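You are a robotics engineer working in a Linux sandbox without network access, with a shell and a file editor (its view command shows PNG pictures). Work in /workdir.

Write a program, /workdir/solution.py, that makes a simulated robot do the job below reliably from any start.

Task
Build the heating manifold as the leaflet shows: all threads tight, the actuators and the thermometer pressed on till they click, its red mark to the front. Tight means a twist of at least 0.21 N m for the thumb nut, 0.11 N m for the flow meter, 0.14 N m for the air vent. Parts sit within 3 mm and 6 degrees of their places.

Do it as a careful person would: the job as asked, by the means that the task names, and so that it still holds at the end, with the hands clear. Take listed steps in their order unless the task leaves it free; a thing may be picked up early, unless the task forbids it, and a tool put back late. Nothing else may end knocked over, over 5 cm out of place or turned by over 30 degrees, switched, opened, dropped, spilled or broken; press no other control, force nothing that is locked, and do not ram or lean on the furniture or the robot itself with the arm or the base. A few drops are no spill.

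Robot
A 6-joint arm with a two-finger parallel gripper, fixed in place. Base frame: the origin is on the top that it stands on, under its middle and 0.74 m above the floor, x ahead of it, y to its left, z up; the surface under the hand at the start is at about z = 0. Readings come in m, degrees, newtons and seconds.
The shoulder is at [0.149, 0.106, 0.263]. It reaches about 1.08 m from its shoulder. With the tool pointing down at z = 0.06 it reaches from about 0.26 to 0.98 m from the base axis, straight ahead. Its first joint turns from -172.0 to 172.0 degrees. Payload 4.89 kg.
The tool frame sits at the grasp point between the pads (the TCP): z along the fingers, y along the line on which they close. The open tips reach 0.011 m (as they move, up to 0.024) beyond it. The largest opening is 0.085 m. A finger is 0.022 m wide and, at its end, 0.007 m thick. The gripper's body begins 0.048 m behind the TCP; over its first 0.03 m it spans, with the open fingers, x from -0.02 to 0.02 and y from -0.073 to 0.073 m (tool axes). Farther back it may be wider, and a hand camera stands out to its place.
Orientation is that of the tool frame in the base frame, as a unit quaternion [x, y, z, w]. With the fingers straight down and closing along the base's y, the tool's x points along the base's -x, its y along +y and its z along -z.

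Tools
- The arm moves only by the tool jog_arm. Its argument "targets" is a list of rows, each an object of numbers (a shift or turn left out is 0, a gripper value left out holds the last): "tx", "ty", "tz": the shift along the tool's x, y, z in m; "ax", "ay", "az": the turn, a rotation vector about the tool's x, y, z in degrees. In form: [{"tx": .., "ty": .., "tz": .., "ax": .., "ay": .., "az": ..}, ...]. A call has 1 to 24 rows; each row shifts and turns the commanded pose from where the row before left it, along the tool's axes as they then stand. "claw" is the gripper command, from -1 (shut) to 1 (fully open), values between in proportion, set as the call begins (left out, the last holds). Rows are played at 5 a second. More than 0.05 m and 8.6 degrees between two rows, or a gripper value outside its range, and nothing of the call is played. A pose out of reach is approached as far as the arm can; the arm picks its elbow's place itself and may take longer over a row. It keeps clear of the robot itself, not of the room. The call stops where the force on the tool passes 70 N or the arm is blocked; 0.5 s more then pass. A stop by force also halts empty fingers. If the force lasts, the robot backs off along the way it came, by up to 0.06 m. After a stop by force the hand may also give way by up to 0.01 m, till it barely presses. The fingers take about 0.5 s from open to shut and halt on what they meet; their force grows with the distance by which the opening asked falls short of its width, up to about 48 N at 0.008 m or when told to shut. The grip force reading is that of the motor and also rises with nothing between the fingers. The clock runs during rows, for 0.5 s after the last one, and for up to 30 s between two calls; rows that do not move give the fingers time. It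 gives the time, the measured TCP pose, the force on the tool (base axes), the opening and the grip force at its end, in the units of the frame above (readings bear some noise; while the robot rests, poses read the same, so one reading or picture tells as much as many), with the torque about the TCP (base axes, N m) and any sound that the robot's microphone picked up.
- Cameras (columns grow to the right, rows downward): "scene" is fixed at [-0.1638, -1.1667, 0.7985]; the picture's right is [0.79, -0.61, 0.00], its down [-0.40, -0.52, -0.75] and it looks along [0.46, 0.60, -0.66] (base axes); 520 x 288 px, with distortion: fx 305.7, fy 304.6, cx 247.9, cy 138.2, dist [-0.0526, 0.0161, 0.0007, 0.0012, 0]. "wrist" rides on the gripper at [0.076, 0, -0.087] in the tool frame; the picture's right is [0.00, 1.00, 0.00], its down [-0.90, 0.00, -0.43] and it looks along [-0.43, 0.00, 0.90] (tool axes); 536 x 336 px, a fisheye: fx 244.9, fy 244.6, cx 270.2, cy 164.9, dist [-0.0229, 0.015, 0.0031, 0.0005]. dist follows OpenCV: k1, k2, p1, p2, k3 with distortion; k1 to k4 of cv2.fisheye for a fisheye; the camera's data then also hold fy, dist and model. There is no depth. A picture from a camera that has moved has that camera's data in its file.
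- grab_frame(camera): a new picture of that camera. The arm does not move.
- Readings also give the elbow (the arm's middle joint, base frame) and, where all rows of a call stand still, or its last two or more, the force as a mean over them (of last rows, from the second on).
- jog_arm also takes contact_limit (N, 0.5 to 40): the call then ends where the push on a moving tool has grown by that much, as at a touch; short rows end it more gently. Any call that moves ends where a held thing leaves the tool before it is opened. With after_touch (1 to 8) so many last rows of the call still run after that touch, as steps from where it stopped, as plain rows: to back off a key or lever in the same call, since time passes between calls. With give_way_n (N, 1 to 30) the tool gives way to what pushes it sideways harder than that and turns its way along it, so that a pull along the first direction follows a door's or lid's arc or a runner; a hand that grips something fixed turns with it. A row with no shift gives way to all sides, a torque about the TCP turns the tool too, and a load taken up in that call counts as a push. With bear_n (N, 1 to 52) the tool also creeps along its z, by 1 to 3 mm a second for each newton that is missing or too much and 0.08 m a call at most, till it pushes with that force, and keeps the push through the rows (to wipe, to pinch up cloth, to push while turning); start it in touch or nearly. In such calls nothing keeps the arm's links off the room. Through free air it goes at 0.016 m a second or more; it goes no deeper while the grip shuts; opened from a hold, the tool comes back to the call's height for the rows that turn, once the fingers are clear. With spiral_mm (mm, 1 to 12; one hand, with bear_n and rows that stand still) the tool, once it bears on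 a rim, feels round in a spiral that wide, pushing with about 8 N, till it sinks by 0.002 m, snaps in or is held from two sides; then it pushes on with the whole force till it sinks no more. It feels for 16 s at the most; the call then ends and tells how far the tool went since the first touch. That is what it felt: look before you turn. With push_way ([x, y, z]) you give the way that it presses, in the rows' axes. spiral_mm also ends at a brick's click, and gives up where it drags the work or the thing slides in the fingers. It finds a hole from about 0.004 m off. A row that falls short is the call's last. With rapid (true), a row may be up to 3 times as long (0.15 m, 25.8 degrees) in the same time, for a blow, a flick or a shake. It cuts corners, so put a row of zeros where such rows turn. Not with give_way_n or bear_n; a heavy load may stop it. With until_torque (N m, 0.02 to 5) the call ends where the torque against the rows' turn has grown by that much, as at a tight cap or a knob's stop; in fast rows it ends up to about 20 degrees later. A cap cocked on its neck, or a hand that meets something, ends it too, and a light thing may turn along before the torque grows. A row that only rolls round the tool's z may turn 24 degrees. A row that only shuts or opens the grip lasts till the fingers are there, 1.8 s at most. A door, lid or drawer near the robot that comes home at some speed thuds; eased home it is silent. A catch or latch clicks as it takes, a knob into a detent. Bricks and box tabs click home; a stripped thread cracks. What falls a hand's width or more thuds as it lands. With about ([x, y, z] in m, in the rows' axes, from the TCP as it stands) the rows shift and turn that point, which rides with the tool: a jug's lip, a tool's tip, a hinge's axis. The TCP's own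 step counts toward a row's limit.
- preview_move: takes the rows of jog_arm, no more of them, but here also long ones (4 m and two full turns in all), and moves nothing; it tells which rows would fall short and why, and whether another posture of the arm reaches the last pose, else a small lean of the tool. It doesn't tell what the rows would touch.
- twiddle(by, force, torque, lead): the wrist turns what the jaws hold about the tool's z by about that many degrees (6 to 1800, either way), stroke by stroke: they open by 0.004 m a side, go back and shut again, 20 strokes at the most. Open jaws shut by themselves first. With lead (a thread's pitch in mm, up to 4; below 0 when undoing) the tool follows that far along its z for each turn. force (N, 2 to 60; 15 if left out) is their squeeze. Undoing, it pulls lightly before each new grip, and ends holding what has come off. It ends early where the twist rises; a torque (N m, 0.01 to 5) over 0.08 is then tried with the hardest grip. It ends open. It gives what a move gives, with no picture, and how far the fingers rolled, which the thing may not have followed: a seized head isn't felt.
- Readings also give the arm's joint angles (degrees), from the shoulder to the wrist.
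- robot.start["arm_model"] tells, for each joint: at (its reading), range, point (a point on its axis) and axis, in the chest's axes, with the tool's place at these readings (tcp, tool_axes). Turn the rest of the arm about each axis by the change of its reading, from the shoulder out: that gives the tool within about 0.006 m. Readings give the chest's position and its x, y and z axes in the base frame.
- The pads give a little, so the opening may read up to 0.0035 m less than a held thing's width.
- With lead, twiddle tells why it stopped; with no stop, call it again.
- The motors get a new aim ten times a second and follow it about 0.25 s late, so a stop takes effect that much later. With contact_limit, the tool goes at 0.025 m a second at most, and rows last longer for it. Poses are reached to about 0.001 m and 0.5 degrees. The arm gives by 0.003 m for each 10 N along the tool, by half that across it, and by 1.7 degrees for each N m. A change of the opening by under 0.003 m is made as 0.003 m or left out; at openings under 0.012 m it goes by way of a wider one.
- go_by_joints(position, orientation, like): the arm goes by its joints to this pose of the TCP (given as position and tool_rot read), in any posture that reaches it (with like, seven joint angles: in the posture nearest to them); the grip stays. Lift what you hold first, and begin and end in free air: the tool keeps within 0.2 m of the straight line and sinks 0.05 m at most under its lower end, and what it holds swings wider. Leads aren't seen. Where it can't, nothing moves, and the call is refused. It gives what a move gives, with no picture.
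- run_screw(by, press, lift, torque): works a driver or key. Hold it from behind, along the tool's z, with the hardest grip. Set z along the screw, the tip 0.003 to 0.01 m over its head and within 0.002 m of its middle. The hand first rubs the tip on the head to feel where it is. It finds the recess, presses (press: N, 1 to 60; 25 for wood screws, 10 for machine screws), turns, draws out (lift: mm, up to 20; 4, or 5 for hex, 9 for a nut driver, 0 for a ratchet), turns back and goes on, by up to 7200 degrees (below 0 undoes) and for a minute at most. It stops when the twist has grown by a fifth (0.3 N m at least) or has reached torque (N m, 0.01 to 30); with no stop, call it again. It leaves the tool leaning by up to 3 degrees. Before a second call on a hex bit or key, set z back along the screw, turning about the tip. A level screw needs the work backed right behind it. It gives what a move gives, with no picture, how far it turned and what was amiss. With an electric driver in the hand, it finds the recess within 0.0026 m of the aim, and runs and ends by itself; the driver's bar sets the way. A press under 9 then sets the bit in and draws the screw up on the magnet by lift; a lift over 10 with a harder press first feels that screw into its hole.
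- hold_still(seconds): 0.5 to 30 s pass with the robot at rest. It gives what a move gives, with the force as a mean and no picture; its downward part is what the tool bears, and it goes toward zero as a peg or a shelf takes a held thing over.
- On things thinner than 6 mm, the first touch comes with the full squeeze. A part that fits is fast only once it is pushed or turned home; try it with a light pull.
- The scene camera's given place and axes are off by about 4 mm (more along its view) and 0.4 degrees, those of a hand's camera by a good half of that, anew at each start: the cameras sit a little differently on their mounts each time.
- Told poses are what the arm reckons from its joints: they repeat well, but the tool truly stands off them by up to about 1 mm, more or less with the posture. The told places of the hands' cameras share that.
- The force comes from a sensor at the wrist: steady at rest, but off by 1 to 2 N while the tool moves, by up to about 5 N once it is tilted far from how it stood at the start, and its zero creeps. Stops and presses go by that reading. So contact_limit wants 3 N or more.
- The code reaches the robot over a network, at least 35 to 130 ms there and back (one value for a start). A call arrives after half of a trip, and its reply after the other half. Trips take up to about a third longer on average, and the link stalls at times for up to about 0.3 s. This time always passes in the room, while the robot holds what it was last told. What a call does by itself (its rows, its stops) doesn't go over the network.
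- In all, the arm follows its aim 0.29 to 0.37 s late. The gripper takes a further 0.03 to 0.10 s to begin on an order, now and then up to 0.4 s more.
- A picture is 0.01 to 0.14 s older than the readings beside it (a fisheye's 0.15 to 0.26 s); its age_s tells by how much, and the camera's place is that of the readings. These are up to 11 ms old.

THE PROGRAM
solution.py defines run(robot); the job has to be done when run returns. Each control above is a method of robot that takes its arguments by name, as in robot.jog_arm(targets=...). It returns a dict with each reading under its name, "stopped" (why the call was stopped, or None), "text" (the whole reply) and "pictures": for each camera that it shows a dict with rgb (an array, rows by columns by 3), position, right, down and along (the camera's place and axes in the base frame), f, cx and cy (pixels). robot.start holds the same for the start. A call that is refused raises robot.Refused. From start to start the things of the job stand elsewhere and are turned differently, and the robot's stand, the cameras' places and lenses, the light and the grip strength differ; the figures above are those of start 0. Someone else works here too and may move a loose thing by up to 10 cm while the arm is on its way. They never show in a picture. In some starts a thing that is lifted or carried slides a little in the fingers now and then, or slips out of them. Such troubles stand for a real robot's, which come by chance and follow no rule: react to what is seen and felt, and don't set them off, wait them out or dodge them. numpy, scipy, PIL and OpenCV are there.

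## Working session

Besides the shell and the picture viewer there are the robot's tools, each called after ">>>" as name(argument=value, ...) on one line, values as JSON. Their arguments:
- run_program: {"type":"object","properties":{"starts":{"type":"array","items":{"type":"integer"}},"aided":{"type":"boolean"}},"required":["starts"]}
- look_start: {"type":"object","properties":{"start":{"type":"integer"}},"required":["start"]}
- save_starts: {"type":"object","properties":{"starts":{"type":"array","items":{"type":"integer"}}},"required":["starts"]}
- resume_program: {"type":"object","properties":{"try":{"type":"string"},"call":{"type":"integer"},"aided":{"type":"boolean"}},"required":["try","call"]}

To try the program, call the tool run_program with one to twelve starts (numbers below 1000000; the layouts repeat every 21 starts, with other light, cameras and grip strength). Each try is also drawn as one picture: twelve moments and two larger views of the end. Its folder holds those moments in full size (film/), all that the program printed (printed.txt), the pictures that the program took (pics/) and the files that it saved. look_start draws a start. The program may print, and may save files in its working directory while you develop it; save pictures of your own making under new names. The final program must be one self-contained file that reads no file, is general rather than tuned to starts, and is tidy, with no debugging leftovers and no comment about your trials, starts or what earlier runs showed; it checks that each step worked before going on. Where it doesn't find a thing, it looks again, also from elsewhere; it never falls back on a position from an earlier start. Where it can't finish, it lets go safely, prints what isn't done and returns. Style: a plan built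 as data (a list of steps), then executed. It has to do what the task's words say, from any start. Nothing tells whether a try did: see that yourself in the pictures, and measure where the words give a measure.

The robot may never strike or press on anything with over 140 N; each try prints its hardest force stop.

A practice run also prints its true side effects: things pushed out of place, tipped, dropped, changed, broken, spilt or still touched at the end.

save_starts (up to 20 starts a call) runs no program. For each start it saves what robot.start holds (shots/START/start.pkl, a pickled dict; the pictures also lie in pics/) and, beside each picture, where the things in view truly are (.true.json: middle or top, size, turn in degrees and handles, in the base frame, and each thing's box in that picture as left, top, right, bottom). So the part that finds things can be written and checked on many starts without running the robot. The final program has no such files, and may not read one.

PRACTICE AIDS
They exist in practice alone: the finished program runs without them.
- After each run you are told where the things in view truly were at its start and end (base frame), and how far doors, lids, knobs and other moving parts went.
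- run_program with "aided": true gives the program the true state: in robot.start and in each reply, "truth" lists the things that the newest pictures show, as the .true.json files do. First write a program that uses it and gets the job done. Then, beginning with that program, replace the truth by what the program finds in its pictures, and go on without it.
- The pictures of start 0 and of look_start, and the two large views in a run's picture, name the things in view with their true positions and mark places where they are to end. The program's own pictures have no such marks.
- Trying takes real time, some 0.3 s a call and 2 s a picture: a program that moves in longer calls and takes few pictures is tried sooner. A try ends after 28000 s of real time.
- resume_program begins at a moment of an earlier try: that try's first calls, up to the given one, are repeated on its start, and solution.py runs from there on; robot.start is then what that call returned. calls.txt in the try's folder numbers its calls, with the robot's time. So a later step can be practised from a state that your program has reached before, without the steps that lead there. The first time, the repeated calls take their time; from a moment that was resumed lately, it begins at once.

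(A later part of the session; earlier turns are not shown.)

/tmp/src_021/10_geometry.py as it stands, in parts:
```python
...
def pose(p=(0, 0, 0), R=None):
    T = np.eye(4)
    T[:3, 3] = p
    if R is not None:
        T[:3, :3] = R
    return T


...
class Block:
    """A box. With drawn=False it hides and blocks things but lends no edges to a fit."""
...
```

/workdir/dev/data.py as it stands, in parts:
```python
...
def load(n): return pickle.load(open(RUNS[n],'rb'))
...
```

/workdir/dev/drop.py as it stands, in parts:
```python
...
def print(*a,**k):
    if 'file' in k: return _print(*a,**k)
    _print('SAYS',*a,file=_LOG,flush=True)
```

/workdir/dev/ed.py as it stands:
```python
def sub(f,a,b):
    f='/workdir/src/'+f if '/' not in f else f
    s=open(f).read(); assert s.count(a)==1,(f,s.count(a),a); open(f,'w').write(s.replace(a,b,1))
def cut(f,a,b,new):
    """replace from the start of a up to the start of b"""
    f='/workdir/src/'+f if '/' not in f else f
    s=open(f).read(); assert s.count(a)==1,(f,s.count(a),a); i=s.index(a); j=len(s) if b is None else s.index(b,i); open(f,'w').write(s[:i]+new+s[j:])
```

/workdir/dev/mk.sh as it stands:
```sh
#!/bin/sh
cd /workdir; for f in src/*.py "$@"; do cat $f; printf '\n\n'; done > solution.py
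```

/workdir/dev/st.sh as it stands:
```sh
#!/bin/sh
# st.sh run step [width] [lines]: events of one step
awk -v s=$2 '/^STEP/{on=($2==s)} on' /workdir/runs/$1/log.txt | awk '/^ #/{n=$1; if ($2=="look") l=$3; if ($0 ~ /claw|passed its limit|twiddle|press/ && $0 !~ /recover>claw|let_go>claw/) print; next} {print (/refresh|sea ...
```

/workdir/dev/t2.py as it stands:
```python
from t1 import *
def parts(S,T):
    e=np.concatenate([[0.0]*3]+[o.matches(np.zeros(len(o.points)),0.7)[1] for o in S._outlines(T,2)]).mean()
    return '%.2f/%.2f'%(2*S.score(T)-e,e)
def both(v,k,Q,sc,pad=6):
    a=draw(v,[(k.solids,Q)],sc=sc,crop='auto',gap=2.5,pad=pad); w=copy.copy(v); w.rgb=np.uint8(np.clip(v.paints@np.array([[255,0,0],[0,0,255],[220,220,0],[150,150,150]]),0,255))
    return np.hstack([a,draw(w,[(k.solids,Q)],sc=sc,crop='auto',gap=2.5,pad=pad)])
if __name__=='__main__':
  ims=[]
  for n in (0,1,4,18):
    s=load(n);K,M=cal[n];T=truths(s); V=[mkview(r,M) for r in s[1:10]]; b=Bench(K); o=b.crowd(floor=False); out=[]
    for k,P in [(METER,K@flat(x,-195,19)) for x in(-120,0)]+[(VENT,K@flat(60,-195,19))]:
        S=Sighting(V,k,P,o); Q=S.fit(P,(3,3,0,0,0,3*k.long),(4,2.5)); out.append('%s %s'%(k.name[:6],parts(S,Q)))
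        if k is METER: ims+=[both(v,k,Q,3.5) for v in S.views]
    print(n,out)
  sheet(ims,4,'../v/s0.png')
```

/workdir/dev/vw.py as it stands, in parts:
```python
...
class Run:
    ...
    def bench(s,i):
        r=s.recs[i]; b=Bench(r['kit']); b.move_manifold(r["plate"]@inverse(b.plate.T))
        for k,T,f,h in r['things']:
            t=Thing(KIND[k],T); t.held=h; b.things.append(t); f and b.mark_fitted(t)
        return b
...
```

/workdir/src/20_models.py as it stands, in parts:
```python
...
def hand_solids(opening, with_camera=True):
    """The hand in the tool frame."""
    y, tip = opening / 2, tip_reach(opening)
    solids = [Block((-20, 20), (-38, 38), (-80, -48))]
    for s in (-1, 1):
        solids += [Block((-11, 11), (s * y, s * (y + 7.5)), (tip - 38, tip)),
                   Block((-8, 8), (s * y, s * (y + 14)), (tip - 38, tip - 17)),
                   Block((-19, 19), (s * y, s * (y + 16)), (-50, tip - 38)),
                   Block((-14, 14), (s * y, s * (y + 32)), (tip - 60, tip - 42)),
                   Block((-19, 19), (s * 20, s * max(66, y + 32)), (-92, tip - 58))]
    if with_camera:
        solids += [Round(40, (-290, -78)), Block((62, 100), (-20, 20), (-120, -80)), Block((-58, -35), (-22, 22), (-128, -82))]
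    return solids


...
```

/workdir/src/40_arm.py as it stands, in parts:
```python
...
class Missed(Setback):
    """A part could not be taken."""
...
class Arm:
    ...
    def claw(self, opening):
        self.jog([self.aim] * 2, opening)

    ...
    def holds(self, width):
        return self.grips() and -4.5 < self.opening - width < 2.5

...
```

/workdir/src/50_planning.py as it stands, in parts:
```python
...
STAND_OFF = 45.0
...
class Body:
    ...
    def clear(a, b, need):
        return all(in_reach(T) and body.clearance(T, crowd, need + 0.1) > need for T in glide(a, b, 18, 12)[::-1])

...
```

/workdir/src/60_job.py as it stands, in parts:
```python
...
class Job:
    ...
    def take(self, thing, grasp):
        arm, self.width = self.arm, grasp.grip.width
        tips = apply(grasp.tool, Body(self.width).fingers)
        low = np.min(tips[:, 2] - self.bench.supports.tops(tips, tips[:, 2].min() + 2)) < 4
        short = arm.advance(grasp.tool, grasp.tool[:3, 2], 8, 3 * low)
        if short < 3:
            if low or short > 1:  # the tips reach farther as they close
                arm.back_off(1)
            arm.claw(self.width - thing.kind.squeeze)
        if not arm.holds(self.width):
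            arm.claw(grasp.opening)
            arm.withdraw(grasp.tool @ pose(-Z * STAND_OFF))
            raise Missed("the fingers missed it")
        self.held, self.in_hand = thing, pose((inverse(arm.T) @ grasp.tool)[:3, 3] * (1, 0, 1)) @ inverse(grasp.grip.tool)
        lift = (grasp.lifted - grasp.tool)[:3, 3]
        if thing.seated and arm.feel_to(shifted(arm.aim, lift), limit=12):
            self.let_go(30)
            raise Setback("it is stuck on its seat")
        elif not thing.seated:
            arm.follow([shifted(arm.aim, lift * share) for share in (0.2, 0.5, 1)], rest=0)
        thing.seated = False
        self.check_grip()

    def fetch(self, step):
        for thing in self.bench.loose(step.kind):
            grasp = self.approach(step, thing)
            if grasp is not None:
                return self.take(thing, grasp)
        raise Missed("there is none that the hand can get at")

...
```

View /workdir/v/s0.png

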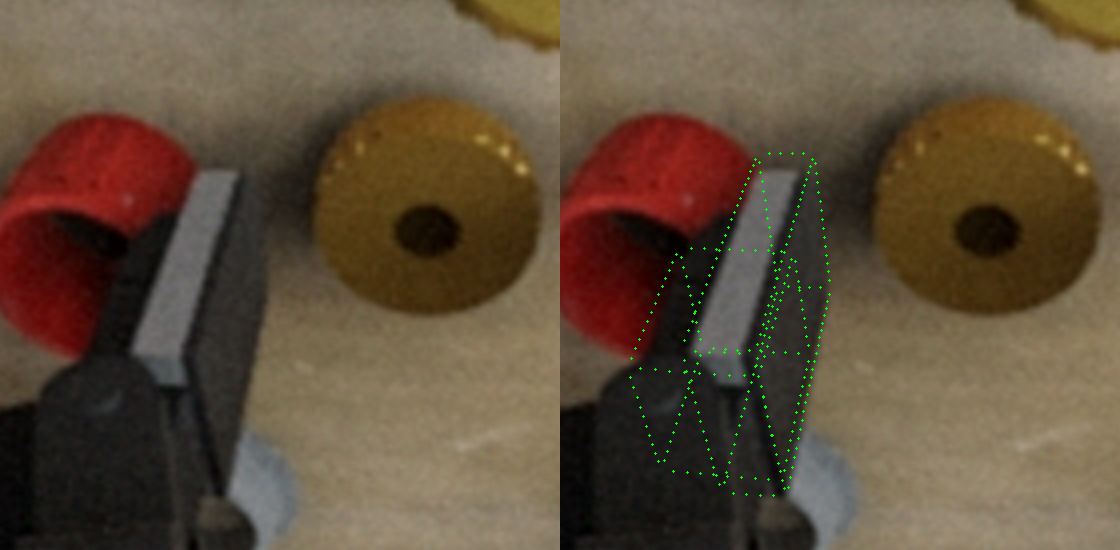

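```bash
cd /workdir/dev; export OMP_NUM_THREADS=1 OPENBLAS_NUM_THREADS=1; (python t8.py 0 1 2 3 4 5 6 7 8 9 > /tmp/o1 & python t8.py 10 11 12 13 14 15 16 17 18 19 > /tmp/o2; wait); cat /tmp/o1 /tmp/o2 | cut -c1-260 > /tmp/before; python - <<'EOF'
from ed import *
sub('20_models.py',"Block((-8, 8), (s * y, s * (y + 14)), (tip - 38, tip - 17)),","Block((-7, 7), (s * y, s * (y + 13)), (tip - 38, tip - 6.5)),")
sub('60_job.py','''            arm.claw(self.width - thing.kind.squeeze)
        if not arm.holds(self.width):''','''            arm.claw(self.width - thing.kind.squeeze)
        else:
            self.bench.barred.append(grasp.tool @ pose(-Z * STAND_OFF))
        if not arm.holds(self.width):''')
sub('60_job.py','''        raise Missed("there is none that the hand can get at")''','''        self.bench.barred.clear()
        raise Missed("there is none that the hand can get at")''')
EOF
./mk.sh; (python t8.py 0 1 2 3 4 5 6 7 8 9 > /tmp/o1 & python t8.py 10 11 12 13 14 15 16 17 18 19 > /tmp/o2; wait); cat /tmp/o1 /tmp/o2 | cut -c1-260 > /tmp/after; diff <(sed 's/ [0-9]* s//' /tmp/before) <(sed 's/ [0-9]* s//' /tmp/after); wc -l /tmp/after; grep -c "NONE\|NOROUTE\|NOREST\|LOOP\|MISSING" /tmp/before /tmp/after
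```

```text
5 /tmp/after
/tmp/before:0
/tmp/after:0Traceback (most recent call last):
  File "/workdir/dev/t8.py", line 33, in <module>
    b=surveyed(n); j=fake(b); out=[]; t0=time.time()
  File "/workdir/dev/t8.py", line 5, in surveyed
    s=load(n);K,M=cal[n]; b=Bench(K); b.search([mkview(r,M) for r in s[1:10]],WANT)
  File "/workdir/dev/data.py", line 3, in load
    def load(n): return pickle.load(open(RUNS[n],'rb'))
                                         ~~~~^^^
KeyError: 10
Traceback (most recent call last):
  File "/workdir/dev/t8.py", line 33, in <module>
    b=surveyed(n); j=fake(b); out=[]; t0=time.time()
  File "/workdir/dev/t8.py", line 5, in surveyed
    s=load(n);K,M=cal[n]; b=Bench(K); b.search([mkview(r,M) for r in s[1:10]],WANT)
  File "/workdir/dev/data.py", line 3, in load
    def load(n): return pickle.load(open(RUNS[n],'rb'))
                                         ~~~~^^^
KeyError: 5
Traceback (most recent call last):
  File "/workdir/dev/t8.py", line 33, in <module>
    b=surveyed(n); j=fake(b); out=[]; t0=time.time()
  File "/workdir/dev/t8.py", line 5, in surveyed
    s=load(n);K,M=cal[n]; b=Bench(K); b.search([mkview(r,M) for r in s[1:10]],WANT)
  File "/workdir/dev/data.py", line 3, in load
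    def load(n): return pickle.load(open(RUNS[n],'rb'))
                                         ~~~~^^^
KeyError: 10
Traceback (most recent call last):
  File "/workdir/dev/t8.py", line 33, in <module>
    b=surveyed(n); j=fake(b); out=[]; t0=time.time()
  File "/workdir/dev/t8.py", line 5, in surveyed
    s=load(n);K,M=cal[n]; b=Bench(K); b.search([mkview(r,M) for r in s[1:10]],WANT)
  File "/workdir/dev/data.py", line 3, in load
    def load(n): return pickle.load(open(RUNS[n],'rb'))
                                         ~~~~^^^
KeyError: 5
```

```bash
cd /workdir/dev; export OMP_NUM_THREADS=1 OPENBLAS_NUM_THREADS=1; cat > e.py <<'EOF'
from vw import *
for n in range(20):
    f=f'/tmp/bench{n}.pkl'
    for d in sorted(glob.glob(f'/workdir/runs/*_start{n}/views.pkl'))[::-1]:
        recs=pickle.load(open(d,'rb')); r=next((r for r in recs if r.get('step')==0 and r['things'] and len(r['things'])==20),None)
        if r: pickle.dump((r['kit'],[(k,T) for k,T,_,_ in r['things']]),open(f,'wb')); break
    else: print(n,'no run',os.path.exists(f))
EOF
python e.py; L="0 1 2 3 4 5 6 7 8"; M="9 10 11 12 13 14 15 16 19"
(python t8.py $L > /tmp/o1 & python t8.py $M > /tmp/o2; wait); cat /tmp/o1 /tmp/o2 | cut -c1-300 > /tmp/after
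sed -i 's/Block((-7, 7), (s \* y, s \* (y + 13)), (tip - 38, tip - 6.5))/Block((-8, 8), (s * y, s * (y + 14)), (tip - 38, tip - 17))/' ../solution.py
(python t8.py $L > /tmp/o1 & python t8.py $M > /tmp/o2; wait); cat /tmp/o1 /tmp/o2 | cut -c1-300 > /tmp/before; ./mk.sh
diff <(sed 's/ [0-9]* s//' /tmp/before) <(sed 's/ [0-9]* s//' /tmp/after); echo; cat /tmp/after
```

```text
17 no run True
18 no run True

0 4 s clamp  t0 l20 c26/2 | thumb  t17 l40 c40/72 rest t0 [  0. 250.]
1 4 s clamp  t0 l30 c30/2 | lock r t90 l60 c60/1
2 4 s clamp  t0 l30 c30/1 | clamp  t8 l0 c28/3
3 4 s clamp  t0 l20 c26/2 | lock r t84 l60 c60/3 | adapte t0 l30 c45/69 rest t0 [-225.  -50.]
4 4 s clamp  t0 l20 c26/2 | thumb  t71 l75 c108/104 rest t30 [ -0. 250.]
5 6 s clamp  t3 l30 c36/2 | clamp  t11 l6 c30/2 | thumb  NONE t40 [ 183. -248.   14.] | thumb  t71 l60 c60/78 rest t0 [ -0. 250.]
6 3 s clamp  t0 l20 c26/2 | adapte t28 l40 c40/72 rest t0 [-225.  -50.]
7 3 s clamp  t4 l30 c36/2 | valve  t0 l30 c30/0
8 4 s clamp  t0 l20 c26/2 | thumb  t0 l30 c30/69 rest t0 [  0. 250.]
9 5 s clamp  t11 l12 c36/2 | lock r t0 l40 c55/4
10 3 s clamp  t0 l20 c26/2 | clamp  t0 l0 c22/2 | valve  t0 l30 c30/0
11 4 s clamp  t0 l30 c30/1 | thumb  t58 l40 c40/72 rest t0 [225. 325.]
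12 4 s clamp  t5 l30 c48/2
13 3 s clamp  t9 l12 c24/2
14 3 s lock r t88 l60 c60/3
15 3 s clamp  t0 l30 c30/2 | lock r t90 l60 c60/3
16 4 s clamp  t0 l12 c30/2 | clamp  t12 l20 c32/2
19 4 s clamp  t0 l30 c30/2 | thumb  t90 l75 c81/93 rest t15 [  0. 250.]
```

```bash
cd /workdir; dev/mk.sh dev/dbg.py; python -c "import ast;ast.parse(open('solution.py').read())"
```

```text
(no output)
```

>>> run_program(starts=[18,39,38,26,30,23,24,25,27,28,33,34], aided=true)

```text
start 18: the program ran to its end; ended at 1483 s after 612 calls; force stops 0; side effects: none; picture: runs/025_start18/film.png
truly, at the start (base frame, m): flow bar middle [0.419, 0.03, 0.052], turned 45.0 degrees; return bar middle [0.362, 0.087, 0.051], turned 45.0 degrees; clamp strap middle [0.249, 0.086, 0.019], turned -45.0 degrees; clamp strap middle [0.416, 0.261, 0.013], turned 159.0 degrees; lock ring middle [0.576, -0.39, 0.011], turned 49.0 degrees; adapter ring middle [0.735, -0.429, 0.018], turned 165.0 degrees; lock ring middle [0.44, -0.27, 0.015], turned 130.0 degrees; adapter ring middle [0.8, -0.384, 0.018], turned -131.0 degrees; lock ring middle [1.026, -0.291, 0.015], turned -48.0 degrees; adapter ring middle [0.885, -0.218, 0.018], turned -67.0 degrees; thumb nut middle [0.958, -0.291, 0.02], turned -115.0 degrees; thumb nut middle [0.82, -0.295, 0.02], turned -72.0 degrees; flow meter middle [0.647, -0.364, 0.05], turned -45.0 degrees; valve actuator middle [0.813, -0.488, 0.038], turned -45.0 degrees; flow meter middle [0.689, -0.322, 0.05], turned -45.0 degrees; valve actuator middle [0.877, -0.424, 0.038], turned -45.0 degrees
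truly, at the end (base frame, m): flow bar middle [0.619, -0.104, 0.058], turned -45.0 degrees; return bar middle [0.556, -0.167, 0.056], turned -45.0 degrees; clamp strap middle [0.513, -0.061, 0.075], turned -45.0 degrees; clamp strap middle [0.676, -0.224, 0.075], turned 135.0 degrees; lock ring middle [0.609, -0.093, 0.089], turned 94.0 degrees; lock ring middle [0.644, -0.129, 0.089], turned 150.0 degrees; lock ring middle [0.678, -0.163, 0.089], turned 152.0 degrees; thumb nut middle [0.513, -0.061, 0.09], turned 129.0 degrees; thumb nut middle [0.676, -0.223, 0.09], turned 38.0 degrees; flow meter middle [0.644, -0.128, 0.111], turned 89.0 degrees; valve actuator middle [0.545, -0.156, 0.107], turned -34.0 degrees; flow meter middle [0.679, -0.164, 0.111], turned 67.0 degrees; valve actuator middle [0.58, -0.191, 0.107], turned 75.0 degrees; flow meter middle [0.608, -0.093, 0.111], turned 77.0 degrees; valve actuator middle [0.615, -0.227, 0.107], turned -61.0 degrees; air vent middle [0.509, -0.12, 0.109], turned 80.0 degrees
[13 #445] mark None
[19 #613] cpu 61

start 39: the program ran to its end; ended at 1521 s after 616 calls; force stops 0; side effects: none; picture: runs/025_start39/film.png
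truly, at the start (base frame, m): flow bar middle [0.419, 0.03, 0.052], turned 45.0 degrees; return bar middle [0.362, 0.087, 0.051], turned 45.0 degrees; clamp strap middle [0.249, 0.086, 0.019], turned -45.0 degrees; clamp strap middle [0.416, 0.261, 0.013], turned 159.0 degrees; lock ring middle [0.576, -0.39, 0.011], turned 49.0 degrees; adapter ring middle [0.735, -0.429, 0.018], turned 165.0 degrees; lock ring middle [0.44, -0.27, 0.015], turned 130.0 degrees; adapter ring middle [0.8, -0.384, 0.018], turned -131.0 degrees; lock ring middle [1.026, -0.291, 0.015], turned -48.0 degrees; adapter ring middle [0.885, -0.218, 0.018], turned -67.0 degrees; thumb nut middle [0.958, -0.291, 0.02], turned -115.0 degrees; thumb nut middle [0.82, -0.295, 0.02], turned -72.0 degrees; flow meter middle [0.647, -0.364, 0.05], turned -45.0 degrees; valve actuator middle [0.813, -0.488, 0.038], turned -45.0 degrees; flow meter middle [0.689, -0.322, 0.05], turned -45.0 degrees; valve actuator middle [0.877, -0.424, 0.038], turned -45.0 degrees
truly, at the end (base frame, m): flow bar middle [0.618, -0.102, 0.058], turned -45.0 degrees; return bar middle [0.555, -0.166, 0.056], turned -45.0 degrees; clamp strap middle [0.512, -0.059, 0.075], turned -45.0 degrees; clamp strap middle [0.674, -0.221, 0.075], turned 135.0 degrees; lock ring middle [0.607, -0.09, 0.089], turned 94.0 degrees; lock ring middle [0.643, -0.125, 0.089], turned -15.0 degrees; lock ring middle [0.677, -0.161, 0.089], turned 164.0 degrees; thumb nut middle [0.512, -0.059, 0.09], turned 50.0 degrees; thumb nut middle [0.675, -0.222, 0.09], turned 41.0 degrees; flow meter middle [0.678, -0.161, 0.111], turned 89.0 degrees; valve actuator middle [0.544, -0.155, 0.107], turned -31.0 degrees; flow meter middle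 [0.643, -0.126, 0.111], turned 77.0 degrees; valve actuator middle [0.614, -0.226, 0.107], turned -46.0 degrees; flow meter middle [0.607, -0.091, 0.111], turned 76.0 degrees; valve actuator middle [0.579, -0.19, 0.107], turned -60.0 degrees; air vent middle [0.508, -0.12, 0.109], turned 77.0 degrees
[12 #396] air vent: it doesn't go in
[13 #440] mark None
[19 #617] cpu 58

start 38: the program ran to its end; ended at 1478 s after 556 calls; force stops 0; side effects: none; picture: runs/025_start38/film.png
truly, at the start (base frame, m): flow bar middle [0.317, -0.275, 0.052], turned 0.0 degrees; return bar middle [0.317, -0.195, 0.051], turned 0.0 degrees; clamp strap middle [0.237, -0.115, 0.019], turned -90.0 degrees; clamp strap middle [0.46, -0.069, 0.013], turned 121.0 degrees; lock ring middle [0.104, -0.539, 0.011], turned -104.0 degrees; adapter ring middle [0.132, -0.764, 0.012], turned -60.0 degrees; lock ring middle [0.121, -0.621, 0.011], turned 130.0 degrees; adapter ring middle [0.294, -0.84, 0.018], turned -65.0 degrees; lock ring middle [0.519, -0.784, 0.015], turned -96.0 degrees; adapter ring middle [0.41, -0.847, 0.018], turned -90.0 degrees; thumb nut middle [0.355, -0.868, 0.02], turned -169.0 degrees; thumb nut middle [0.479, -0.897, 0.02], turned 27.0 degrees; flow meter middle [0.2, -0.715, 0.05], turned -90.0 degrees; valve actuator middle [0.23, -0.92, 0.038], turned -90.0 degrees; flow meter middle [0.26, -0.715, 0.05], turned -90.0 degrees; valve actuator middle [0.307, -0.937, 0.038], turned 135.0 degrees
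truly, at the end (base frame, m): flow bar middle [0.365, -0.511, 0.058], turned -90.0 degrees; return bar middle [0.275, -0.511, 0.056], turned -90.0 degrees; clamp strap middle [0.32, -0.405, 0.075], turned -90.0 degrees; clamp strap middle [0.32, -0.635, 0.075], turned 90.0 degrees; lock ring middle [0.366, -0.545, 0.089], turned -75.0 degrees; lock ring middle [0.366, -0.495, 0.089], turned 161.0 degrees; lock ring middle [0.365, -0.595, 0.089], turned 180.0 degrees; thumb nut middle [0.32, -0.635, 0.09], turned 38.0 degrees; thumb nut middle [0.32, -0.405, 0.09], turned 68.0 degrees; flow meter middle [0.365, -0.595, 0.111], turned 48.0 degrees; valve actuator middle [0.275, -0.495, 0.107], turned -90.0 degrees; flow meter middle [0.365, -0.495, 0.111], turned 33.0 degrees; valve actuator middle [0.275, -0.545, 0.107], turned 135.0 degrees; flow meter middle [0.365, -0.545, 0.111], turned 31.0 degrees; valve actuator middle [0.275, -0.595, 0.107], turned -106.0 degrees; air vent middle [0.275, -0.445, 0.109], turned 31.0 degrees
[13 #395] mark None
[18 #505] valve actuator: it isn't where it was
[19 #557] cpu 62

start 26: the program ran to its end; ended at 1888 s after 995 calls; force stops 0; side effects: none; picture: runs/025_start26/film.png
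truly, at the start (base frame, m): flow bar middle [0.318, -0.225, 0.052], turned 0.0 degrees; return bar middle [0.318, -0.145, 0.051], turned 0.0 degrees; clamp strap middle [0.237, -0.065, 0.019], turned -90.0 degrees; clamp strap middle [0.442, -0.029, 0.013], turned 26.0 degrees; lock ring middle [0.107, -0.552, 0.011], turned 92.0 degrees; adapter ring middle [0.171, -0.743, 0.018], turned 145.0 degrees; lock ring middle [0.192, -0.57, 0.023], turned 13.0 degrees; adapter ring middle [0.376, -0.727, 0.018], turned 128.0 degrees; lock ring middle [0.292, -0.764, 0.023], turned 160.0 degrees; adapter ring middle [0.41, -0.797, 0.018], turned -90.0 degrees; thumb nut middle [0.499, -0.763, 0.013], turned 103.0 degrees; thumb nut middle [0.504, -0.719, 0.012], turned 111.0 degrees; flow meter middle [0.2, -0.665, 0.05], turned -90.0 degrees; valve actuator middle [0.23, -0.87, 0.038], turned -90.0 degrees; flow meter middle [0.26, -0.665, 0.05], turned -90.0 degrees; valve actuator middle [0.306, -0.882, 0.038], turned 134.0 degrees
truly, at the end (base frame, m): flow bar middle [0.365, -0.46, 0.058], turned -90.0 degrees; return bar middle [0.274, -0.46, 0.056], turned -90.0 degrees; clamp strap middle [0.319, -0.355, 0.075], turned -90.0 degrees; clamp strap middle [0.319, -0.585, 0.075], turned -90.0 degrees; lock ring middle [0.365, -0.494, 0.089], turned 122.0 degrees; adapter ring middle [0.274, -0.496, 0.084], turned -169.0 degrees; lock ring middle [0.365, -0.446, 0.089], turned 28.0 degrees; adapter ring middle [0.274, -0.445, 0.084], turned 143.0 degrees; lock ring middle [0.365, -0.544, 0.089], turned -171.0 degrees; adapter ring middle [0.328, -0.585, 0.098], turned -70.0 degrees; thumb nut middle [0.319, -0.355, 0.09], turned -64.0 degrees; thumb nut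 middle [0.32, -0.585, 0.09], turned 25.0 degrees; flow meter middle [0.365, -0.445, 0.111], turned 49.0 degrees; valve actuator middle [0.23, -0.87, 0.038], turned -90.0 degrees; flow meter middle [0.365, -0.545, 0.111], turned 17.0 degrees; valve actuator middle [0.306, -0.882, 0.038], turned 134.0 degrees
[5 #194] thumb nut: it slipped out of the fingers
[13 #459] mark None
[14 #474] adapter ring: it slipped out of the fingers
[16 #565] adapter ring: it is nowhere to be seen
[16 #598] adapter ring: it is nowhere to be seen
[16 #664] adapter ring: it is nowhere to be seen
[16 #697] adapter ring: it is nowhere to be seen
[16 #763] adapter ring: it is nowhere to be seen
[16 #796] adapter ring: it is nowhere to be seen
[16 #862] adapter ring: it is nowhere to be seen
[16 #895] adapter ring: it is nowhere to be seen
[16 #961] adapter ring: it is nowhere to be seen
[16 #994] adapter ring: it is nowhere to be seen
[16 #994] Stopped: the adapter ring could not be fitted. Not fitted: adapter ring, valve actuator, valve actuator, valve actuator
[16 #996] cpu 119

start 30: the program ran to its end; ended at 1530 s after 601 calls; force stops 0; side effects: none; picture: runs/025_start30/film.png
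truly, at the start (base frame, m): flow bar middle [0.419, 0.03, 0.052], turned 45.0 degrees; return bar middle [0.362, 0.087, 0.051], turned 45.0 degrees; clamp strap middle [0.378, -0.192, 0.013], turned 99.0 degrees; clamp strap middle [0.329, 0.209, 0.013], turned -153.0 degrees; lock ring middle [0.549, -0.329, 0.023], turned 82.0 degrees; adapter ring middle [0.73, -0.506, 0.018], turned -29.0 degrees; lock ring middle [0.615, -0.437, 0.011], turned 24.0 degrees; adapter ring middle [0.773, -0.35, 0.018], turned -58.0 degrees; lock ring middle [1.039, -0.326, 0.015], turned 88.0 degrees; adapter ring middle [0.919, -0.235, 0.018], turned -151.0 degrees; thumb nut middle [0.825, -0.295, 0.02], turned 129.0 degrees; thumb nut middle [0.875, -0.202, 0.02], turned -135.0 degrees; flow meter middle [0.647, -0.364, 0.05], turned -45.0 degrees; valve actuator middle [0.813, -0.488, 0.038], turned -45.0 degrees; flow meter middle [0.689, -0.322, 0.05], turned -45.0 degrees; valve actuator middle [0.877, -0.424, 0.038], turned -45.0 degrees
truly, at the end (base frame, m): flow bar middle [0.619, -0.103, 0.058], turned -45.0 degrees; return bar middle [0.556, -0.167, 0.056], turned -45.0 degrees; clamp strap middle [0.298, -0.228, 0.007], turned 99.0 degrees; clamp strap middle [0.676, -0.223, 0.075], turned 135.0 degrees; lock ring middle [0.609, -0.091, 0.089], turned 120.0 degrees; adapter ring middle [0.667, -0.304, 0.026], turned 72.0 degrees; lock ring middle [0.644, -0.127, 0.089], turned 54.0 degrees; adapter ring middle [0.545, -0.157, 0.084], turned -43.0 degrees; lock ring middle [0.68, -0.162, 0.089], turned 75.0 degrees; adapter ring middle [0.581, -0.192, 0.084], turned -122.0 degrees; thumb nut middle [0.513, -0.06, 0.09], turned -113.0 degrees; thumb nut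 middle [0.675, -0.223, 0.09], turned -66.0 degrees; flow meter middle [0.608, -0.092, 0.111], turned 90.0 degrees; valve actuator middle [0.813, -0.488, 0.038], turned -45.0 degrees; flow meter middle [0.644, -0.127, 0.111], turned 77.0 degrees; valve actuator middle [0.877, -0.424, 0.038], turned -45.0 degrees
[2 #83] clamp strap: it isn't where it was
[13 #345] mark 1.2
[16 #399] adapter ring: it slipped out of the fingers
[16 #429] adapter ring: it isn't where it was
[16 #443] adapter ring: the fingers missed it
[16 #458] adapter ring: the fingers missed it
[16 #490] adapter ring: the fingers missed it
[16 #506] adapter ring: the fingers missed it
[16 #538] adapter ring: the fingers missed it
[16 #553] adapter ring: the fingers missed it
[16 #582] adapter ring: the fingers missed it
[16 #600] adapter ring: the fingers missed it
[16 #600] Stopped: the adapter ring could not be fitted. Not fitted: adapter ring, valve actuator, valve actuator, valve actuator
[16 #602] cpu 146

start 23: the program ran to its end; ended at 1467 s after 548 calls; force stops 0; side effects: none; picture: runs/025_start23/film.png
truly, at the start (base frame, m): flow bar middle [0.318, -0.175, 0.052], turned 0.0 degrees; return bar middle [0.318, -0.095, 0.051], turned 0.0 degrees; clamp strap middle [0.237, -0.015, 0.019], turned -90.0 degrees; clamp strap middle [0.471, 0.0, 0.013], turned 143.0 degrees; lock ring middle [0.155, -0.587, 0.023], turned 48.0 degrees; adapter ring middle [0.139, -0.748, 0.014], turned -104.0 degrees; lock ring middle [0.118, -0.685, 0.011], turned 163.0 degrees; adapter ring middle [0.34, -0.705, 0.018], turned 167.0 degrees; lock ring middle [0.469, -0.682, 0.023], turned 18.0 degrees; adapter ring middle [0.41, -0.747, 0.018], turned -90.0 degrees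; thumb nut middle [0.477, -0.802, 0.02], turned 72.0 degrees; thumb nut middle [0.469, -0.735, 0.02], turned 25.0 degrees; flow meter middle [0.2, -0.615, 0.05], turned -90.0 degrees; valve actuator middle [0.23, -0.82, 0.038], turned -90.0 degrees; flow meter middle [0.26, -0.615, 0.05], turned -90.0 degrees; valve actuator middle [0.32, -0.82, 0.038], turned -90.0 degrees
truly, at the end (base frame, m): flow bar middle [0.365, -0.41, 0.058], turned -90.0 degrees; return bar middle [0.274, -0.41, 0.056], turned -90.0 degrees; clamp strap middle [0.32, -0.304, 0.075], turned -90.0 degrees; clamp strap middle [0.32, -0.535, 0.075], turned 90.0 degrees; lock ring middle [0.365, -0.395, 0.089], turned 107.0 degrees; lock ring middle [0.365, -0.444, 0.089], turned -166.0 degrees; lock ring middle [0.364, -0.495, 0.089], turned 17.0 degrees; thumb nut middle [0.319, -0.305, 0.09], turned 161.0 degrees; thumb nut middle [0.319, -0.535, 0.09], turned 117.0 degrees; flow meter middle [0.365, -0.495, 0.111], turned 46.0 degrees; valve actuator middle [0.274, -0.395, 0.107], turned -75.0 degrees; flow meter middle [0.365, -0.445, 0.111], turned 31.0 degrees; valve actuator middle [0.274, -0.445, 0.107], turned -75.0 degrees; flow meter middle [0.365, -0.395, 0.111], turned 49.0 degrees; valve actuator middle [0.274, -0.495, 0.107], turned -75.0 degrees; air vent middle [0.274, -0.345, 0.109], turned 33.0 degrees
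[13 #375] mark -1.0
[19 #549] cpu 54

start 24: the program ran to its end; ended at 1470 s after 581 calls; force stops 1, the hardest at 70 N; side effects: none; picture: runs/025_start24/film.png
truly, at the start (base frame, m): flow bar middle [0.318, -0.275, 0.052], turned 0.0 degrees; return bar middle [0.318, -0.195, 0.051], turned 0.0 degrees; clamp strap middle [0.237, -0.115, 0.019], turned -90.0 degrees; clamp strap middle [0.451, -0.098, 0.013], turned 160.0 degrees; lock ring middle [0.116, -0.558, 0.015], turned 93.0 degrees; adapter ring middle [0.063, -0.821, 0.006], turned 137.0 degrees; lock ring middle [0.125, -0.905, 0.011], turned 152.0 degrees; adapter ring middle [0.432, -0.84, 0.018], turned 145.0 degrees; lock ring middle [0.284, -0.865, 0.023], turned -14.0 degrees; adapter ring middle [0.489, -0.917, 0.018], turned -22.0 degrees; thumb nut middle [0.375, -0.764, 0.02], turned -29.0 degrees; thumb nut middle [0.315, -0.781, 0.02], turned 1.0 degrees; flow meter middle [0.2, -0.715, 0.05], turned -90.0 degrees; valve actuator middle [0.23, -0.92, 0.038], turned -90.0 degrees; flow meter middle [0.26, -0.715, 0.05], turned -90.0 degrees; valve actuator middle [0.32, -0.92, 0.038], turned -90.0 degrees
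truly, at the end (base frame, m): flow bar middle [0.365, -0.51, 0.058], turned -90.0 degrees; return bar middle [0.274, -0.51, 0.056], turned -90.0 degrees; clamp strap middle [0.314, -0.135, 0.019], turned -90.0 degrees; clamp strap middle [0.319, -0.635, 0.075], turned 90.0 degrees; lock ring middle [0.364, -0.595, 0.089], turned 45.0 degrees; lock ring middle [0.365, -0.544, 0.089], turned -178.0 degrees; lock ring middle [0.365, -0.494, 0.089], turned 1.0 degrees; thumb nut middle [0.32, -0.634, 0.09], turned 22.0 degrees; thumb nut middle [0.32, -0.404, 0.09], turned 121.0 degrees; flow meter middle [0.365, -0.495, 0.111], turned 45.0 degrees; valve actuator middle [0.275, -0.595, 0.107], turned -93.0 degrees; flow meter middle [0.365, -0.595, 0.111], turned 30.0 degrees; valve actuator middle [0.274, -0.545, 0.107], turned -90.0 degrees; flow meter middle [0.365, -0.545, 0.111], turned 31.0 degrees; valve actuator middle [0.274, -0.495, 0.107], turned -106.0 degrees; air vent middle [0.274, -0.445, 0.109], turned 30.0 degrees
[2 #79] clamp strap: the fingers missed it
[2 #89] clamp strap: it isn't where it was
[13 #401] mark None
[19 #582] cpu 51

start 25: the program ran to its end; ended at 1560 s after 581 calls; force stops 0; side effects: none; picture: runs/025_start25/film.png
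truly, at the start (base frame, m): flow bar middle [0.318, -0.275, 0.052], turned 0.0 degrees; return bar middle [0.318, -0.195, 0.051], turned 0.0 degrees; clamp strap middle [0.237, -0.115, 0.019], turned -90.0 degrees; clamp strap middle [0.431, -0.09, 0.013], turned -130.0 degrees; lock ring middle [0.136, -0.59, 0.017], turned 144.0 degrees; adapter ring middle [0.146, -0.768, 0.017], turned 35.0 degrees; lock ring middle [0.236, -0.848, 0.023], turned -167.0 degrees; adapter ring middle [0.32, -0.847, 0.018], turned -90.0 degrees; lock ring middle [0.307, -0.773, 0.023], turned 97.0 degrees; adapter ring middle [0.448, -0.842, 0.018], turned 131.0 degrees; thumb nut middle [0.386, -0.78, 0.02], turned -90.0 degrees; thumb nut middle [0.501, -0.745, 0.013], turned -74.0 degrees; flow meter middle [0.2, -0.715, 0.05], turned -90.0 degrees; valve actuator middle [0.23, -0.92, 0.038], turned -90.0 degrees; flow meter middle [0.26, -0.715, 0.05], turned -90.0 degrees; valve actuator middle [0.309, -0.925, 0.038], turned 157.0 degrees
truly, at the end (base frame, m): flow bar middle [0.365, -0.511, 0.058], turned -90.0 degrees; return bar middle [0.275, -0.511, 0.056], turned -90.0 degrees; clamp strap middle [0.326, -0.144, 0.019], turned -91.0 degrees; clamp strap middle [0.32, -0.635, 0.075], turned -90.0 degrees; lock ring middle [0.365, -0.596, 0.089], turned 71.0 degrees; lock ring middle [0.365, -0.495, 0.089], turned -151.0 degrees; lock ring middle [0.365, -0.545, 0.089], turned 112.0 degrees; thumb nut middle [0.32, -0.405, 0.09], turned 30.0 degrees; thumb nut middle [0.32, -0.635, 0.09], turned 160.0 degrees; flow meter middle [0.365, -0.495, 0.111], turned 48.0 degrees; valve actuator middle [0.275, -0.495, 0.107], turned -90.0 degrees; flow meter middle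 [0.365, -0.545, 0.111], turned 30.0 degrees; valve actuator middle [0.275, -0.545, 0.107], turned 156.0 degrees; flow meter middle [0.365, -0.595, 0.111], turned 31.0 degrees; valve actuator middle [0.275, -0.595, 0.107], turned -65.0 degrees; air vent middle [0.275, -0.445, 0.109], turned 32.0 degrees
[2 #86] clamp strap: it isn't where it was
[5 #165] thumb nut: the fingers missed it
[5 #171] thumb nut: there is none that the hand can get at
[13 #424] mark -0.4
[19 #582] cpu 96

start 27: the program ran to its end; ended at 1920 s after 959 calls; force stops 0; side effects: none; picture: runs/025_start27/film.png
truly, at the start (base frame, m): flow bar middle [0.318, -0.275, 0.052], turned 0.0 degrees; return bar middle [0.318, -0.195, 0.051], turned 0.0 degrees; clamp strap middle [0.237, -0.115, 0.019], turned -90.0 degrees; clamp strap middle [0.402, -0.09, 0.019], turned 99.0 degrees; lock ring middle [0.138, -0.726, 0.017], turned -102.0 degrees; adapter ring middle [0.101, -0.565, 0.006], turned -66.0 degrees; lock ring middle [0.195, -0.773, 0.023], turned -96.0 degrees; adapter ring middle [0.499, -0.887, 0.014], turned 163.0 degrees; lock ring middle [0.348, -0.866, 0.023], turned -136.0 degrees; adapter ring middle [0.41, -0.847, 0.018], turned -90.0 degrees; thumb nut middle [0.386, -0.78, 0.02], turned -90.0 degrees; thumb nut middle [0.436, -0.769, 0.02], turned -31.0 degrees; flow meter middle [0.2, -0.715, 0.05], turned -90.0 degrees; valve actuator middle [0.23, -0.92, 0.038], turned -90.0 degrees; flow meter middle [0.26, -0.715, 0.05], turned -90.0 degrees; valve actuator middle [0.316, -0.935, 0.038], turned 113.0 degrees
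truly, at the end (base frame, m): flow bar middle [0.365, -0.51, 0.058], turned -90.0 degrees; return bar middle [0.274, -0.509, 0.056], turned -90.0 degrees; clamp strap middle [0.319, -0.404, 0.075], turned -90.0 degrees; clamp strap middle [0.32, -0.634, 0.075], turned 90.0 degrees; lock ring middle [0.365, -0.594, 0.089], turned -30.0 degrees; adapter ring middle [0.107, -0.559, 0.006], turned -70.0 degrees; lock ring middle [0.364, -0.543, 0.089], turned -82.0 degrees; adapter ring middle [0.275, -0.543, 0.084], turned -55.0 degrees; lock ring middle [0.365, -0.494, 0.089], turned -128.0 degrees; adapter ring middle [0.275, -0.494, 0.084], turned -105.0 degrees; thumb nut middle [0.319, -0.404, 0.09], turned -1.0 degrees; thumb nut middle [0.32, -0.634, 0.09], turned 82.0 degrees; flow meter middle [0.365, -0.494, 0.111], turned 48.0 degrees; valve actuator middle [0.23, -0.92, 0.038], turned -90.0 degrees; flow meter middle [0.364, -0.594, 0.111], turned 31.0 degrees; valve actuator middle [0.316, -0.935, 0.038], turned 113.0 degrees
[4 #153] thumb nut: it slipped out of the fingers
[13 #401] mark 0.4
[14 #415] adapter ring: it slipped out of the fingers
[16 #529] adapter ring: it is nowhere to be seen
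[16 #562] adapter ring: it is nowhere to be seen
[16 #628] adapter ring: it is nowhere to be seen
[16 #661] adapter ring: it is nowhere to be seen
[16 #727] adapter ring: it is nowhere to be seen
[16 #760] adapter ring: it is nowhere to be seen
[16 #826] adapter ring: it is nowhere to be seen
[16 #859] adapter ring: it is nowhere to be seen
[16 #925] adapter ring: it is nowhere to be seen
[16 #958] adapter ring: it is nowhere to be seen
[16 #958] Stopped: the adapter ring could not be fitted. Not fitted: adapter ring, valve actuator, valve actuator, valve actuator
[16 #960] cpu 138

start 28: the program ran to its end; ended at 1436 s after 533 calls; force stops 0; side effects: none; picture: runs/025_start28/film.png
truly, at the start (base frame, m): flow bar middle [0.318, -0.275, 0.052], turned 0.0 degrees; return bar middle [0.318, -0.195, 0.051], turned 0.0 degrees; clamp strap middle [0.237, -0.115, 0.019], turned -90.0 degrees; clamp strap middle [0.447, -0.094, 0.013], turned -129.0 degrees; lock ring middle [0.095, -0.715, 0.011], turned 164.0 degrees; adapter ring middle [0.216, -0.867, 0.018], turned -75.0 degrees; lock ring middle [0.128, -0.891, 0.011], turned -129.0 degrees; adapter ring middle [0.351, -0.841, 0.018], turned -61.0 degrees; lock ring middle [0.324, -0.763, 0.023], turned 86.0 degrees; adapter ring middle [0.442, -0.857, 0.018], turned 121.0 degrees; thumb nut middle [0.386, -0.78, 0.02], turned -90.0 degrees; thumb nut middle [0.448, -0.78, 0.02], turned -90.0 degrees; flow meter middle [0.2, -0.715, 0.05], turned -90.0 degrees; valve actuator middle [0.218, -0.937, 0.038], turned -62.0 degrees; flow meter middle [0.26, -0.715, 0.05], turned -90.0 degrees; valve actuator middle [0.306, -0.918, 0.038], turned -177.0 degrees
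truly, at the end (base frame, m): flow bar middle [0.365, -0.51, 0.058], turned -90.0 degrees; return bar middle [0.274, -0.511, 0.056], turned -90.0 degrees; clamp strap middle [0.319, -0.406, 0.075], turned -90.0 degrees; clamp strap middle [0.32, -0.635, 0.075], turned -90.0 degrees; lock ring middle [0.365, -0.495, 0.089], turned -165.0 degrees; lock ring middle [0.365, -0.544, 0.089], turned -99.0 degrees; lock ring middle [0.365, -0.594, 0.089], turned 86.0 degrees; thumb nut middle [0.32, -0.635, 0.09], turned 1.0 degrees; thumb nut middle [0.319, -0.405, 0.09], turned -1.0 degrees; flow meter middle [0.365, -0.495, 0.111], turned 45.0 degrees; valve actuator middle [0.274, -0.495, 0.107], turned -62.0 degrees; flow meter middle [0.365, -0.595, 0.111], turned 31.0 degrees; valve actuator middle [0.274, -0.545, 0.107], turned -177.0 degrees; flow meter middle [0.365, -0.545, 0.111], turned 31.0 degrees; valve actuator middle [0.274, -0.595, 0.107], turned -77.0 degrees; air vent middle [0.274, -0.445, 0.109], turned 32.0 degrees
[13 #374] mark None
[19 #534] cpu 43

start 33: the program ran to its end; ended at 1415 s after 556 calls; force stops 0; side effects: none; picture: runs/025_start33/film.png
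truly, at the start (base frame, m): flow bar middle [0.318, -0.175, 0.052], turned 0.0 degrees; return bar middle [0.318, -0.095, 0.051], turned 0.0 degrees; clamp strap middle [0.237, -0.015, 0.019], turned -90.0 degrees; clamp strap middle [0.442, 0.024, 0.013], turned -139.0 degrees; lock ring middle [0.101, -0.619, 0.011], turned -158.0 degrees; adapter ring middle [0.142, -0.797, 0.015], turned -132.0 degrees; lock ring middle [0.11, -0.469, 0.011], turned -109.0 degrees; adapter ring middle [0.32, -0.747, 0.018], turned -90.0 degrees; lock ring middle [0.301, -0.693, 0.023], turned -80.0 degrees; adapter ring middle [0.475, -0.819, 0.018], turned 44.0 degrees; thumb nut middle [0.386, -0.68, 0.02], turned -90.0 degrees; thumb nut middle [0.406, -0.761, 0.02], turned 154.0 degrees; flow meter middle [0.2, -0.615, 0.05], turned -90.0 degrees; valve actuator middle [0.23, -0.82, 0.038], turned -90.0 degrees; flow meter middle [0.26, -0.615, 0.05], turned -90.0 degrees; valve actuator middle [0.32, -0.82, 0.038], turned -90.0 degrees
truly, at the end (base frame, m): flow bar middle [0.362, -0.41, 0.058], turned -90.0 degrees; return bar middle [0.272, -0.409, 0.056], turned -90.0 degrees; clamp strap middle [0.317, -0.304, 0.075], turned -90.0 degrees; clamp strap middle [0.318, -0.534, 0.075], turned 90.0 degrees; lock ring middle [0.362, -0.444, 0.089], turned -128.0 degrees; lock ring middle [0.362, -0.393, 0.089], turned -78.0 degrees; lock ring middle [0.363, -0.493, 0.089], turned -51.0 degrees; thumb nut middle [0.316, -0.304, 0.09], turned 4.0 degrees; thumb nut middle [0.318, -0.534, 0.09], turned -112.0 degrees; flow meter middle [0.362, -0.444, 0.111], turned 45.0 degrees; valve actuator middle [0.272, -0.394, 0.107], turned -75.0 degrees; flow meter middle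 [0.362, -0.494, 0.111], turned 31.0 degrees; valve actuator middle [0.272, -0.444, 0.107], turned -74.0 degrees; flow meter middle [0.362, -0.394, 0.111], turned 45.0 degrees; valve actuator middle [0.272, -0.494, 0.107], turned -74.0 degrees; air vent middle [0.271, -0.344, 0.109], turned 31.0 degrees
[13 #388] mark None
[19 #557] cpu 55

start 34: the program ran to its end; ended at 1593 s after 658 calls; force stops 0; side effects: none; picture: runs/025_start34/film.png
truly, at the start (base frame, m): flow bar middle [0.318, -0.275, 0.052], turned 0.0 degrees; return bar middle [0.318, -0.195, 0.051], turned 0.0 degrees; clamp strap middle [0.099, -0.357, 0.013], turned -114.0 degrees; clamp strap middle [0.286, -0.064, 0.013], turned -78.0 degrees; lock ring middle [0.134, -0.698, 0.011], turned -141.0 degrees; adapter ring middle [0.176, -0.573, 0.018], turned 126.0 degrees; lock ring middle [0.166, -0.447, 0.023], turned 123.0 degrees; adapter ring middle [0.483, -0.851, 0.018], turned -79.0 degrees; lock ring middle [0.409, -0.846, 0.023], turned -179.0 degrees; adapter ring middle [0.302, -0.853, 0.018], turned -49.0 degrees; thumb nut middle [0.386, -0.78, 0.02], turned -90.0 degrees; thumb nut middle [0.474, -0.772, 0.02], turned 15.0 degrees; flow meter middle [0.2, -0.715, 0.05], turned -90.0 degrees; valve actuator middle [0.226, -0.93, 0.038], turned -30.0 degrees; flow meter middle [0.26, -0.715, 0.05], turned -90.0 degrees; valve actuator middle [0.32, -0.92, 0.038], turned -90.0 degrees
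truly, at the end (base frame, m): flow bar middle [0.365, -0.51, 0.058], turned -90.0 degrees; return bar middle [0.275, -0.51, 0.056], turned -90.0 degrees; clamp strap middle [0.32, -0.634, 0.075], turned -90.0 degrees; clamp strap middle [0.32, -0.405, 0.075], turned -90.0 degrees; lock ring middle [0.366, -0.545, 0.089], turned -96.0 degrees; lock ring middle [0.365, -0.495, 0.089], turned 138.0 degrees; lock ring middle [0.365, -0.594, 0.089], turned -59.0 degrees; thumb nut middle [0.32, -0.405, 0.09], turned -2.0 degrees; thumb nut middle [0.32, -0.635, 0.09], turned 102.0 degrees; flow meter middle [0.365, -0.545, 0.111], turned 45.0 degrees; valve actuator middle [0.275, -0.495, 0.107], turned -29.0 degrees; flow meter middle [0.365, -0.595, 0.111], turned 31.0 degrees; valve actuator middle [0.275, -0.595, 0.107], turned -91.0 degrees; flow meter middle [0.365, -0.495, 0.111], turned 32.0 degrees; valve actuator middle [0.275, -0.545, 0.107], turned -105.0 degrees; air vent middle [0.274, -0.445, 0.109], turned 32.0 degrees
[3 #120] clamp strap: the fingers missed it
[3 #134] clamp strap: it isn't where it was
[5 #195] thumb nut: it slipped out of the fingers
[5 #229] thumb nut: it slipped out of the fingers
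[13 #492] mark None
[19 #659] cpu 70
```

```bash
cd /workdir; for s in 24 25 30; do echo == $s; dev/st.sh 025_start$s 2 150; done; echo == 34;  dev/st.sh 025_start34 3 150; grep -h -A40 "^STEP [23] " runs/02[35]*/log.txt | grep "confirm" | awk '{print $2}' | tr '\n' ' '
```

```text
== 24
STEP 2 clamp strap cpu 19
 v20 r 0.92 [-82,406,18] true-est [0.1,-0.2,0.6] tilt 0/0
 #77 t129 take>claw [-62.7,404.8,50.3] r-47 l20 F [-1,0,1] w38.0/0 
!! the fingers missed it
 v21 r 0.37 [-82,406,18] true-est [77.1,-20.2,0.6] tilt 0/0
 v23 r 0.40 [-82,406,18] true-est [77.1,-20.2,0.6] tilt 0/0
!! it isn't where it was
 v24 sits no 0.00
 confirm 0.52 true-est [-6.4,269.4,-56.6] tilt 0/0 
== 25
STEP 2 clamp strap cpu 29
 v20 r 0.00 [-82,405,18] true-est [88.9,-28.7,0.9] tilt 0/0
 v22 r 0.00 [-82,405,18] true-est [88.9,-28.7,0.9] tilt 0/0
!! it isn't where it was
 v23 sits no 0.00
 confirm 0.49 true-est [8.6,263.6,-56.3] tilt 0/0 
== 30
STEP 2 clamp strap cpu 29
 v20 r 0.36 [-188,117,12] true-est [-80.8,-35.7,-5] tilt 6/0
 v22 r 0.29 [-188,117,12] true-est [-80.8,-35.7,-5] tilt 6/0
!! it isn't where it was
 confirm 0.60 true-est [-217.5,-165.8,-68.3] tilt 0/0 
== 34
STEP 3 clamp strap cpu 25
 v27 r 0.78 [-221,163,14] true-est [-0.7,0.5,-0.6] tilt 7/5
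 v28 r 0.77 [-221,164,12] true-est [-0.8,0.4,0.6] tilt 6/5
 v29 r 0.77 [-221,164,13] true-est [-0.9,0.3,0.1] tilt 6/5
 #117 t183 take>claw [-218.8,162.2,36.5] r-71 l14 F [0,0,1] w14.8/0 
 #118 t184 take>claw [-218.9,162.4,37.6] r-71 l14 F [0,0,0] w38.0/0 
!! the fingers missed it
 v30 r 0.00 [-221,164,13] true-est [-12.9,54.3,0.1] tilt 6/5
 v32 r 0.00 [-221,164,13] true-est [-12.9,54.3,0.1] tilt 6/5
 v32 sits no 0.00
 v33 search 3 missing [] clamp 0.82 [-233,217,13] t7
!! it isn't where it was
 v34 r 0.83 [-233,218,13] true-est [-1.4,0.4,-0.1] tilt 6/5
 v35 r 0.77 [-232,218,12] true-est [-1.5,0.3,0.8] tilt 6/5
 v36 r 0.83 [-232,218,13] true-est [-1.5,0.2,0.5] tilt 6/5
 #148 t222 take>claw [-218.7,211.8,37.9] r-71 l14 F [-1,0,1] w23.9/37 
 took lean 20 cost 26.0 in hand [6.2,0,34.1]
 hold [6.5,0.1,34.3] lean 20.0 true-est [-2.3,0,0.1] tilt 0/2
 host True [0.24,0.61,0] -0.16 no truth
 confirm 0.73 true-est [-1.7,-0.6,0.6] tilt 0/0 
look 0.79 look 0.67 look 0.74 look 0.71 look 0.78 look 0.74 look 0.86 look 0.76 look 0.81 look 0.68 look 0.67 look 0.78 look 0.71 look 0.80 look 0.68 look 0.81 look 0.75 look 0.77 look t144 look t148 look 0.52 look 0.85 look t152 look t156 look 0.49 look 0.71 look 0.73 look 0.77 look 0.75 look 0.81 look 0.74 look 0.67 look 0.60 look 0.84 look 0.80 look 0.82 look 0.67 look 0.69 look 0.81 look 0.78 look 0.86 
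```

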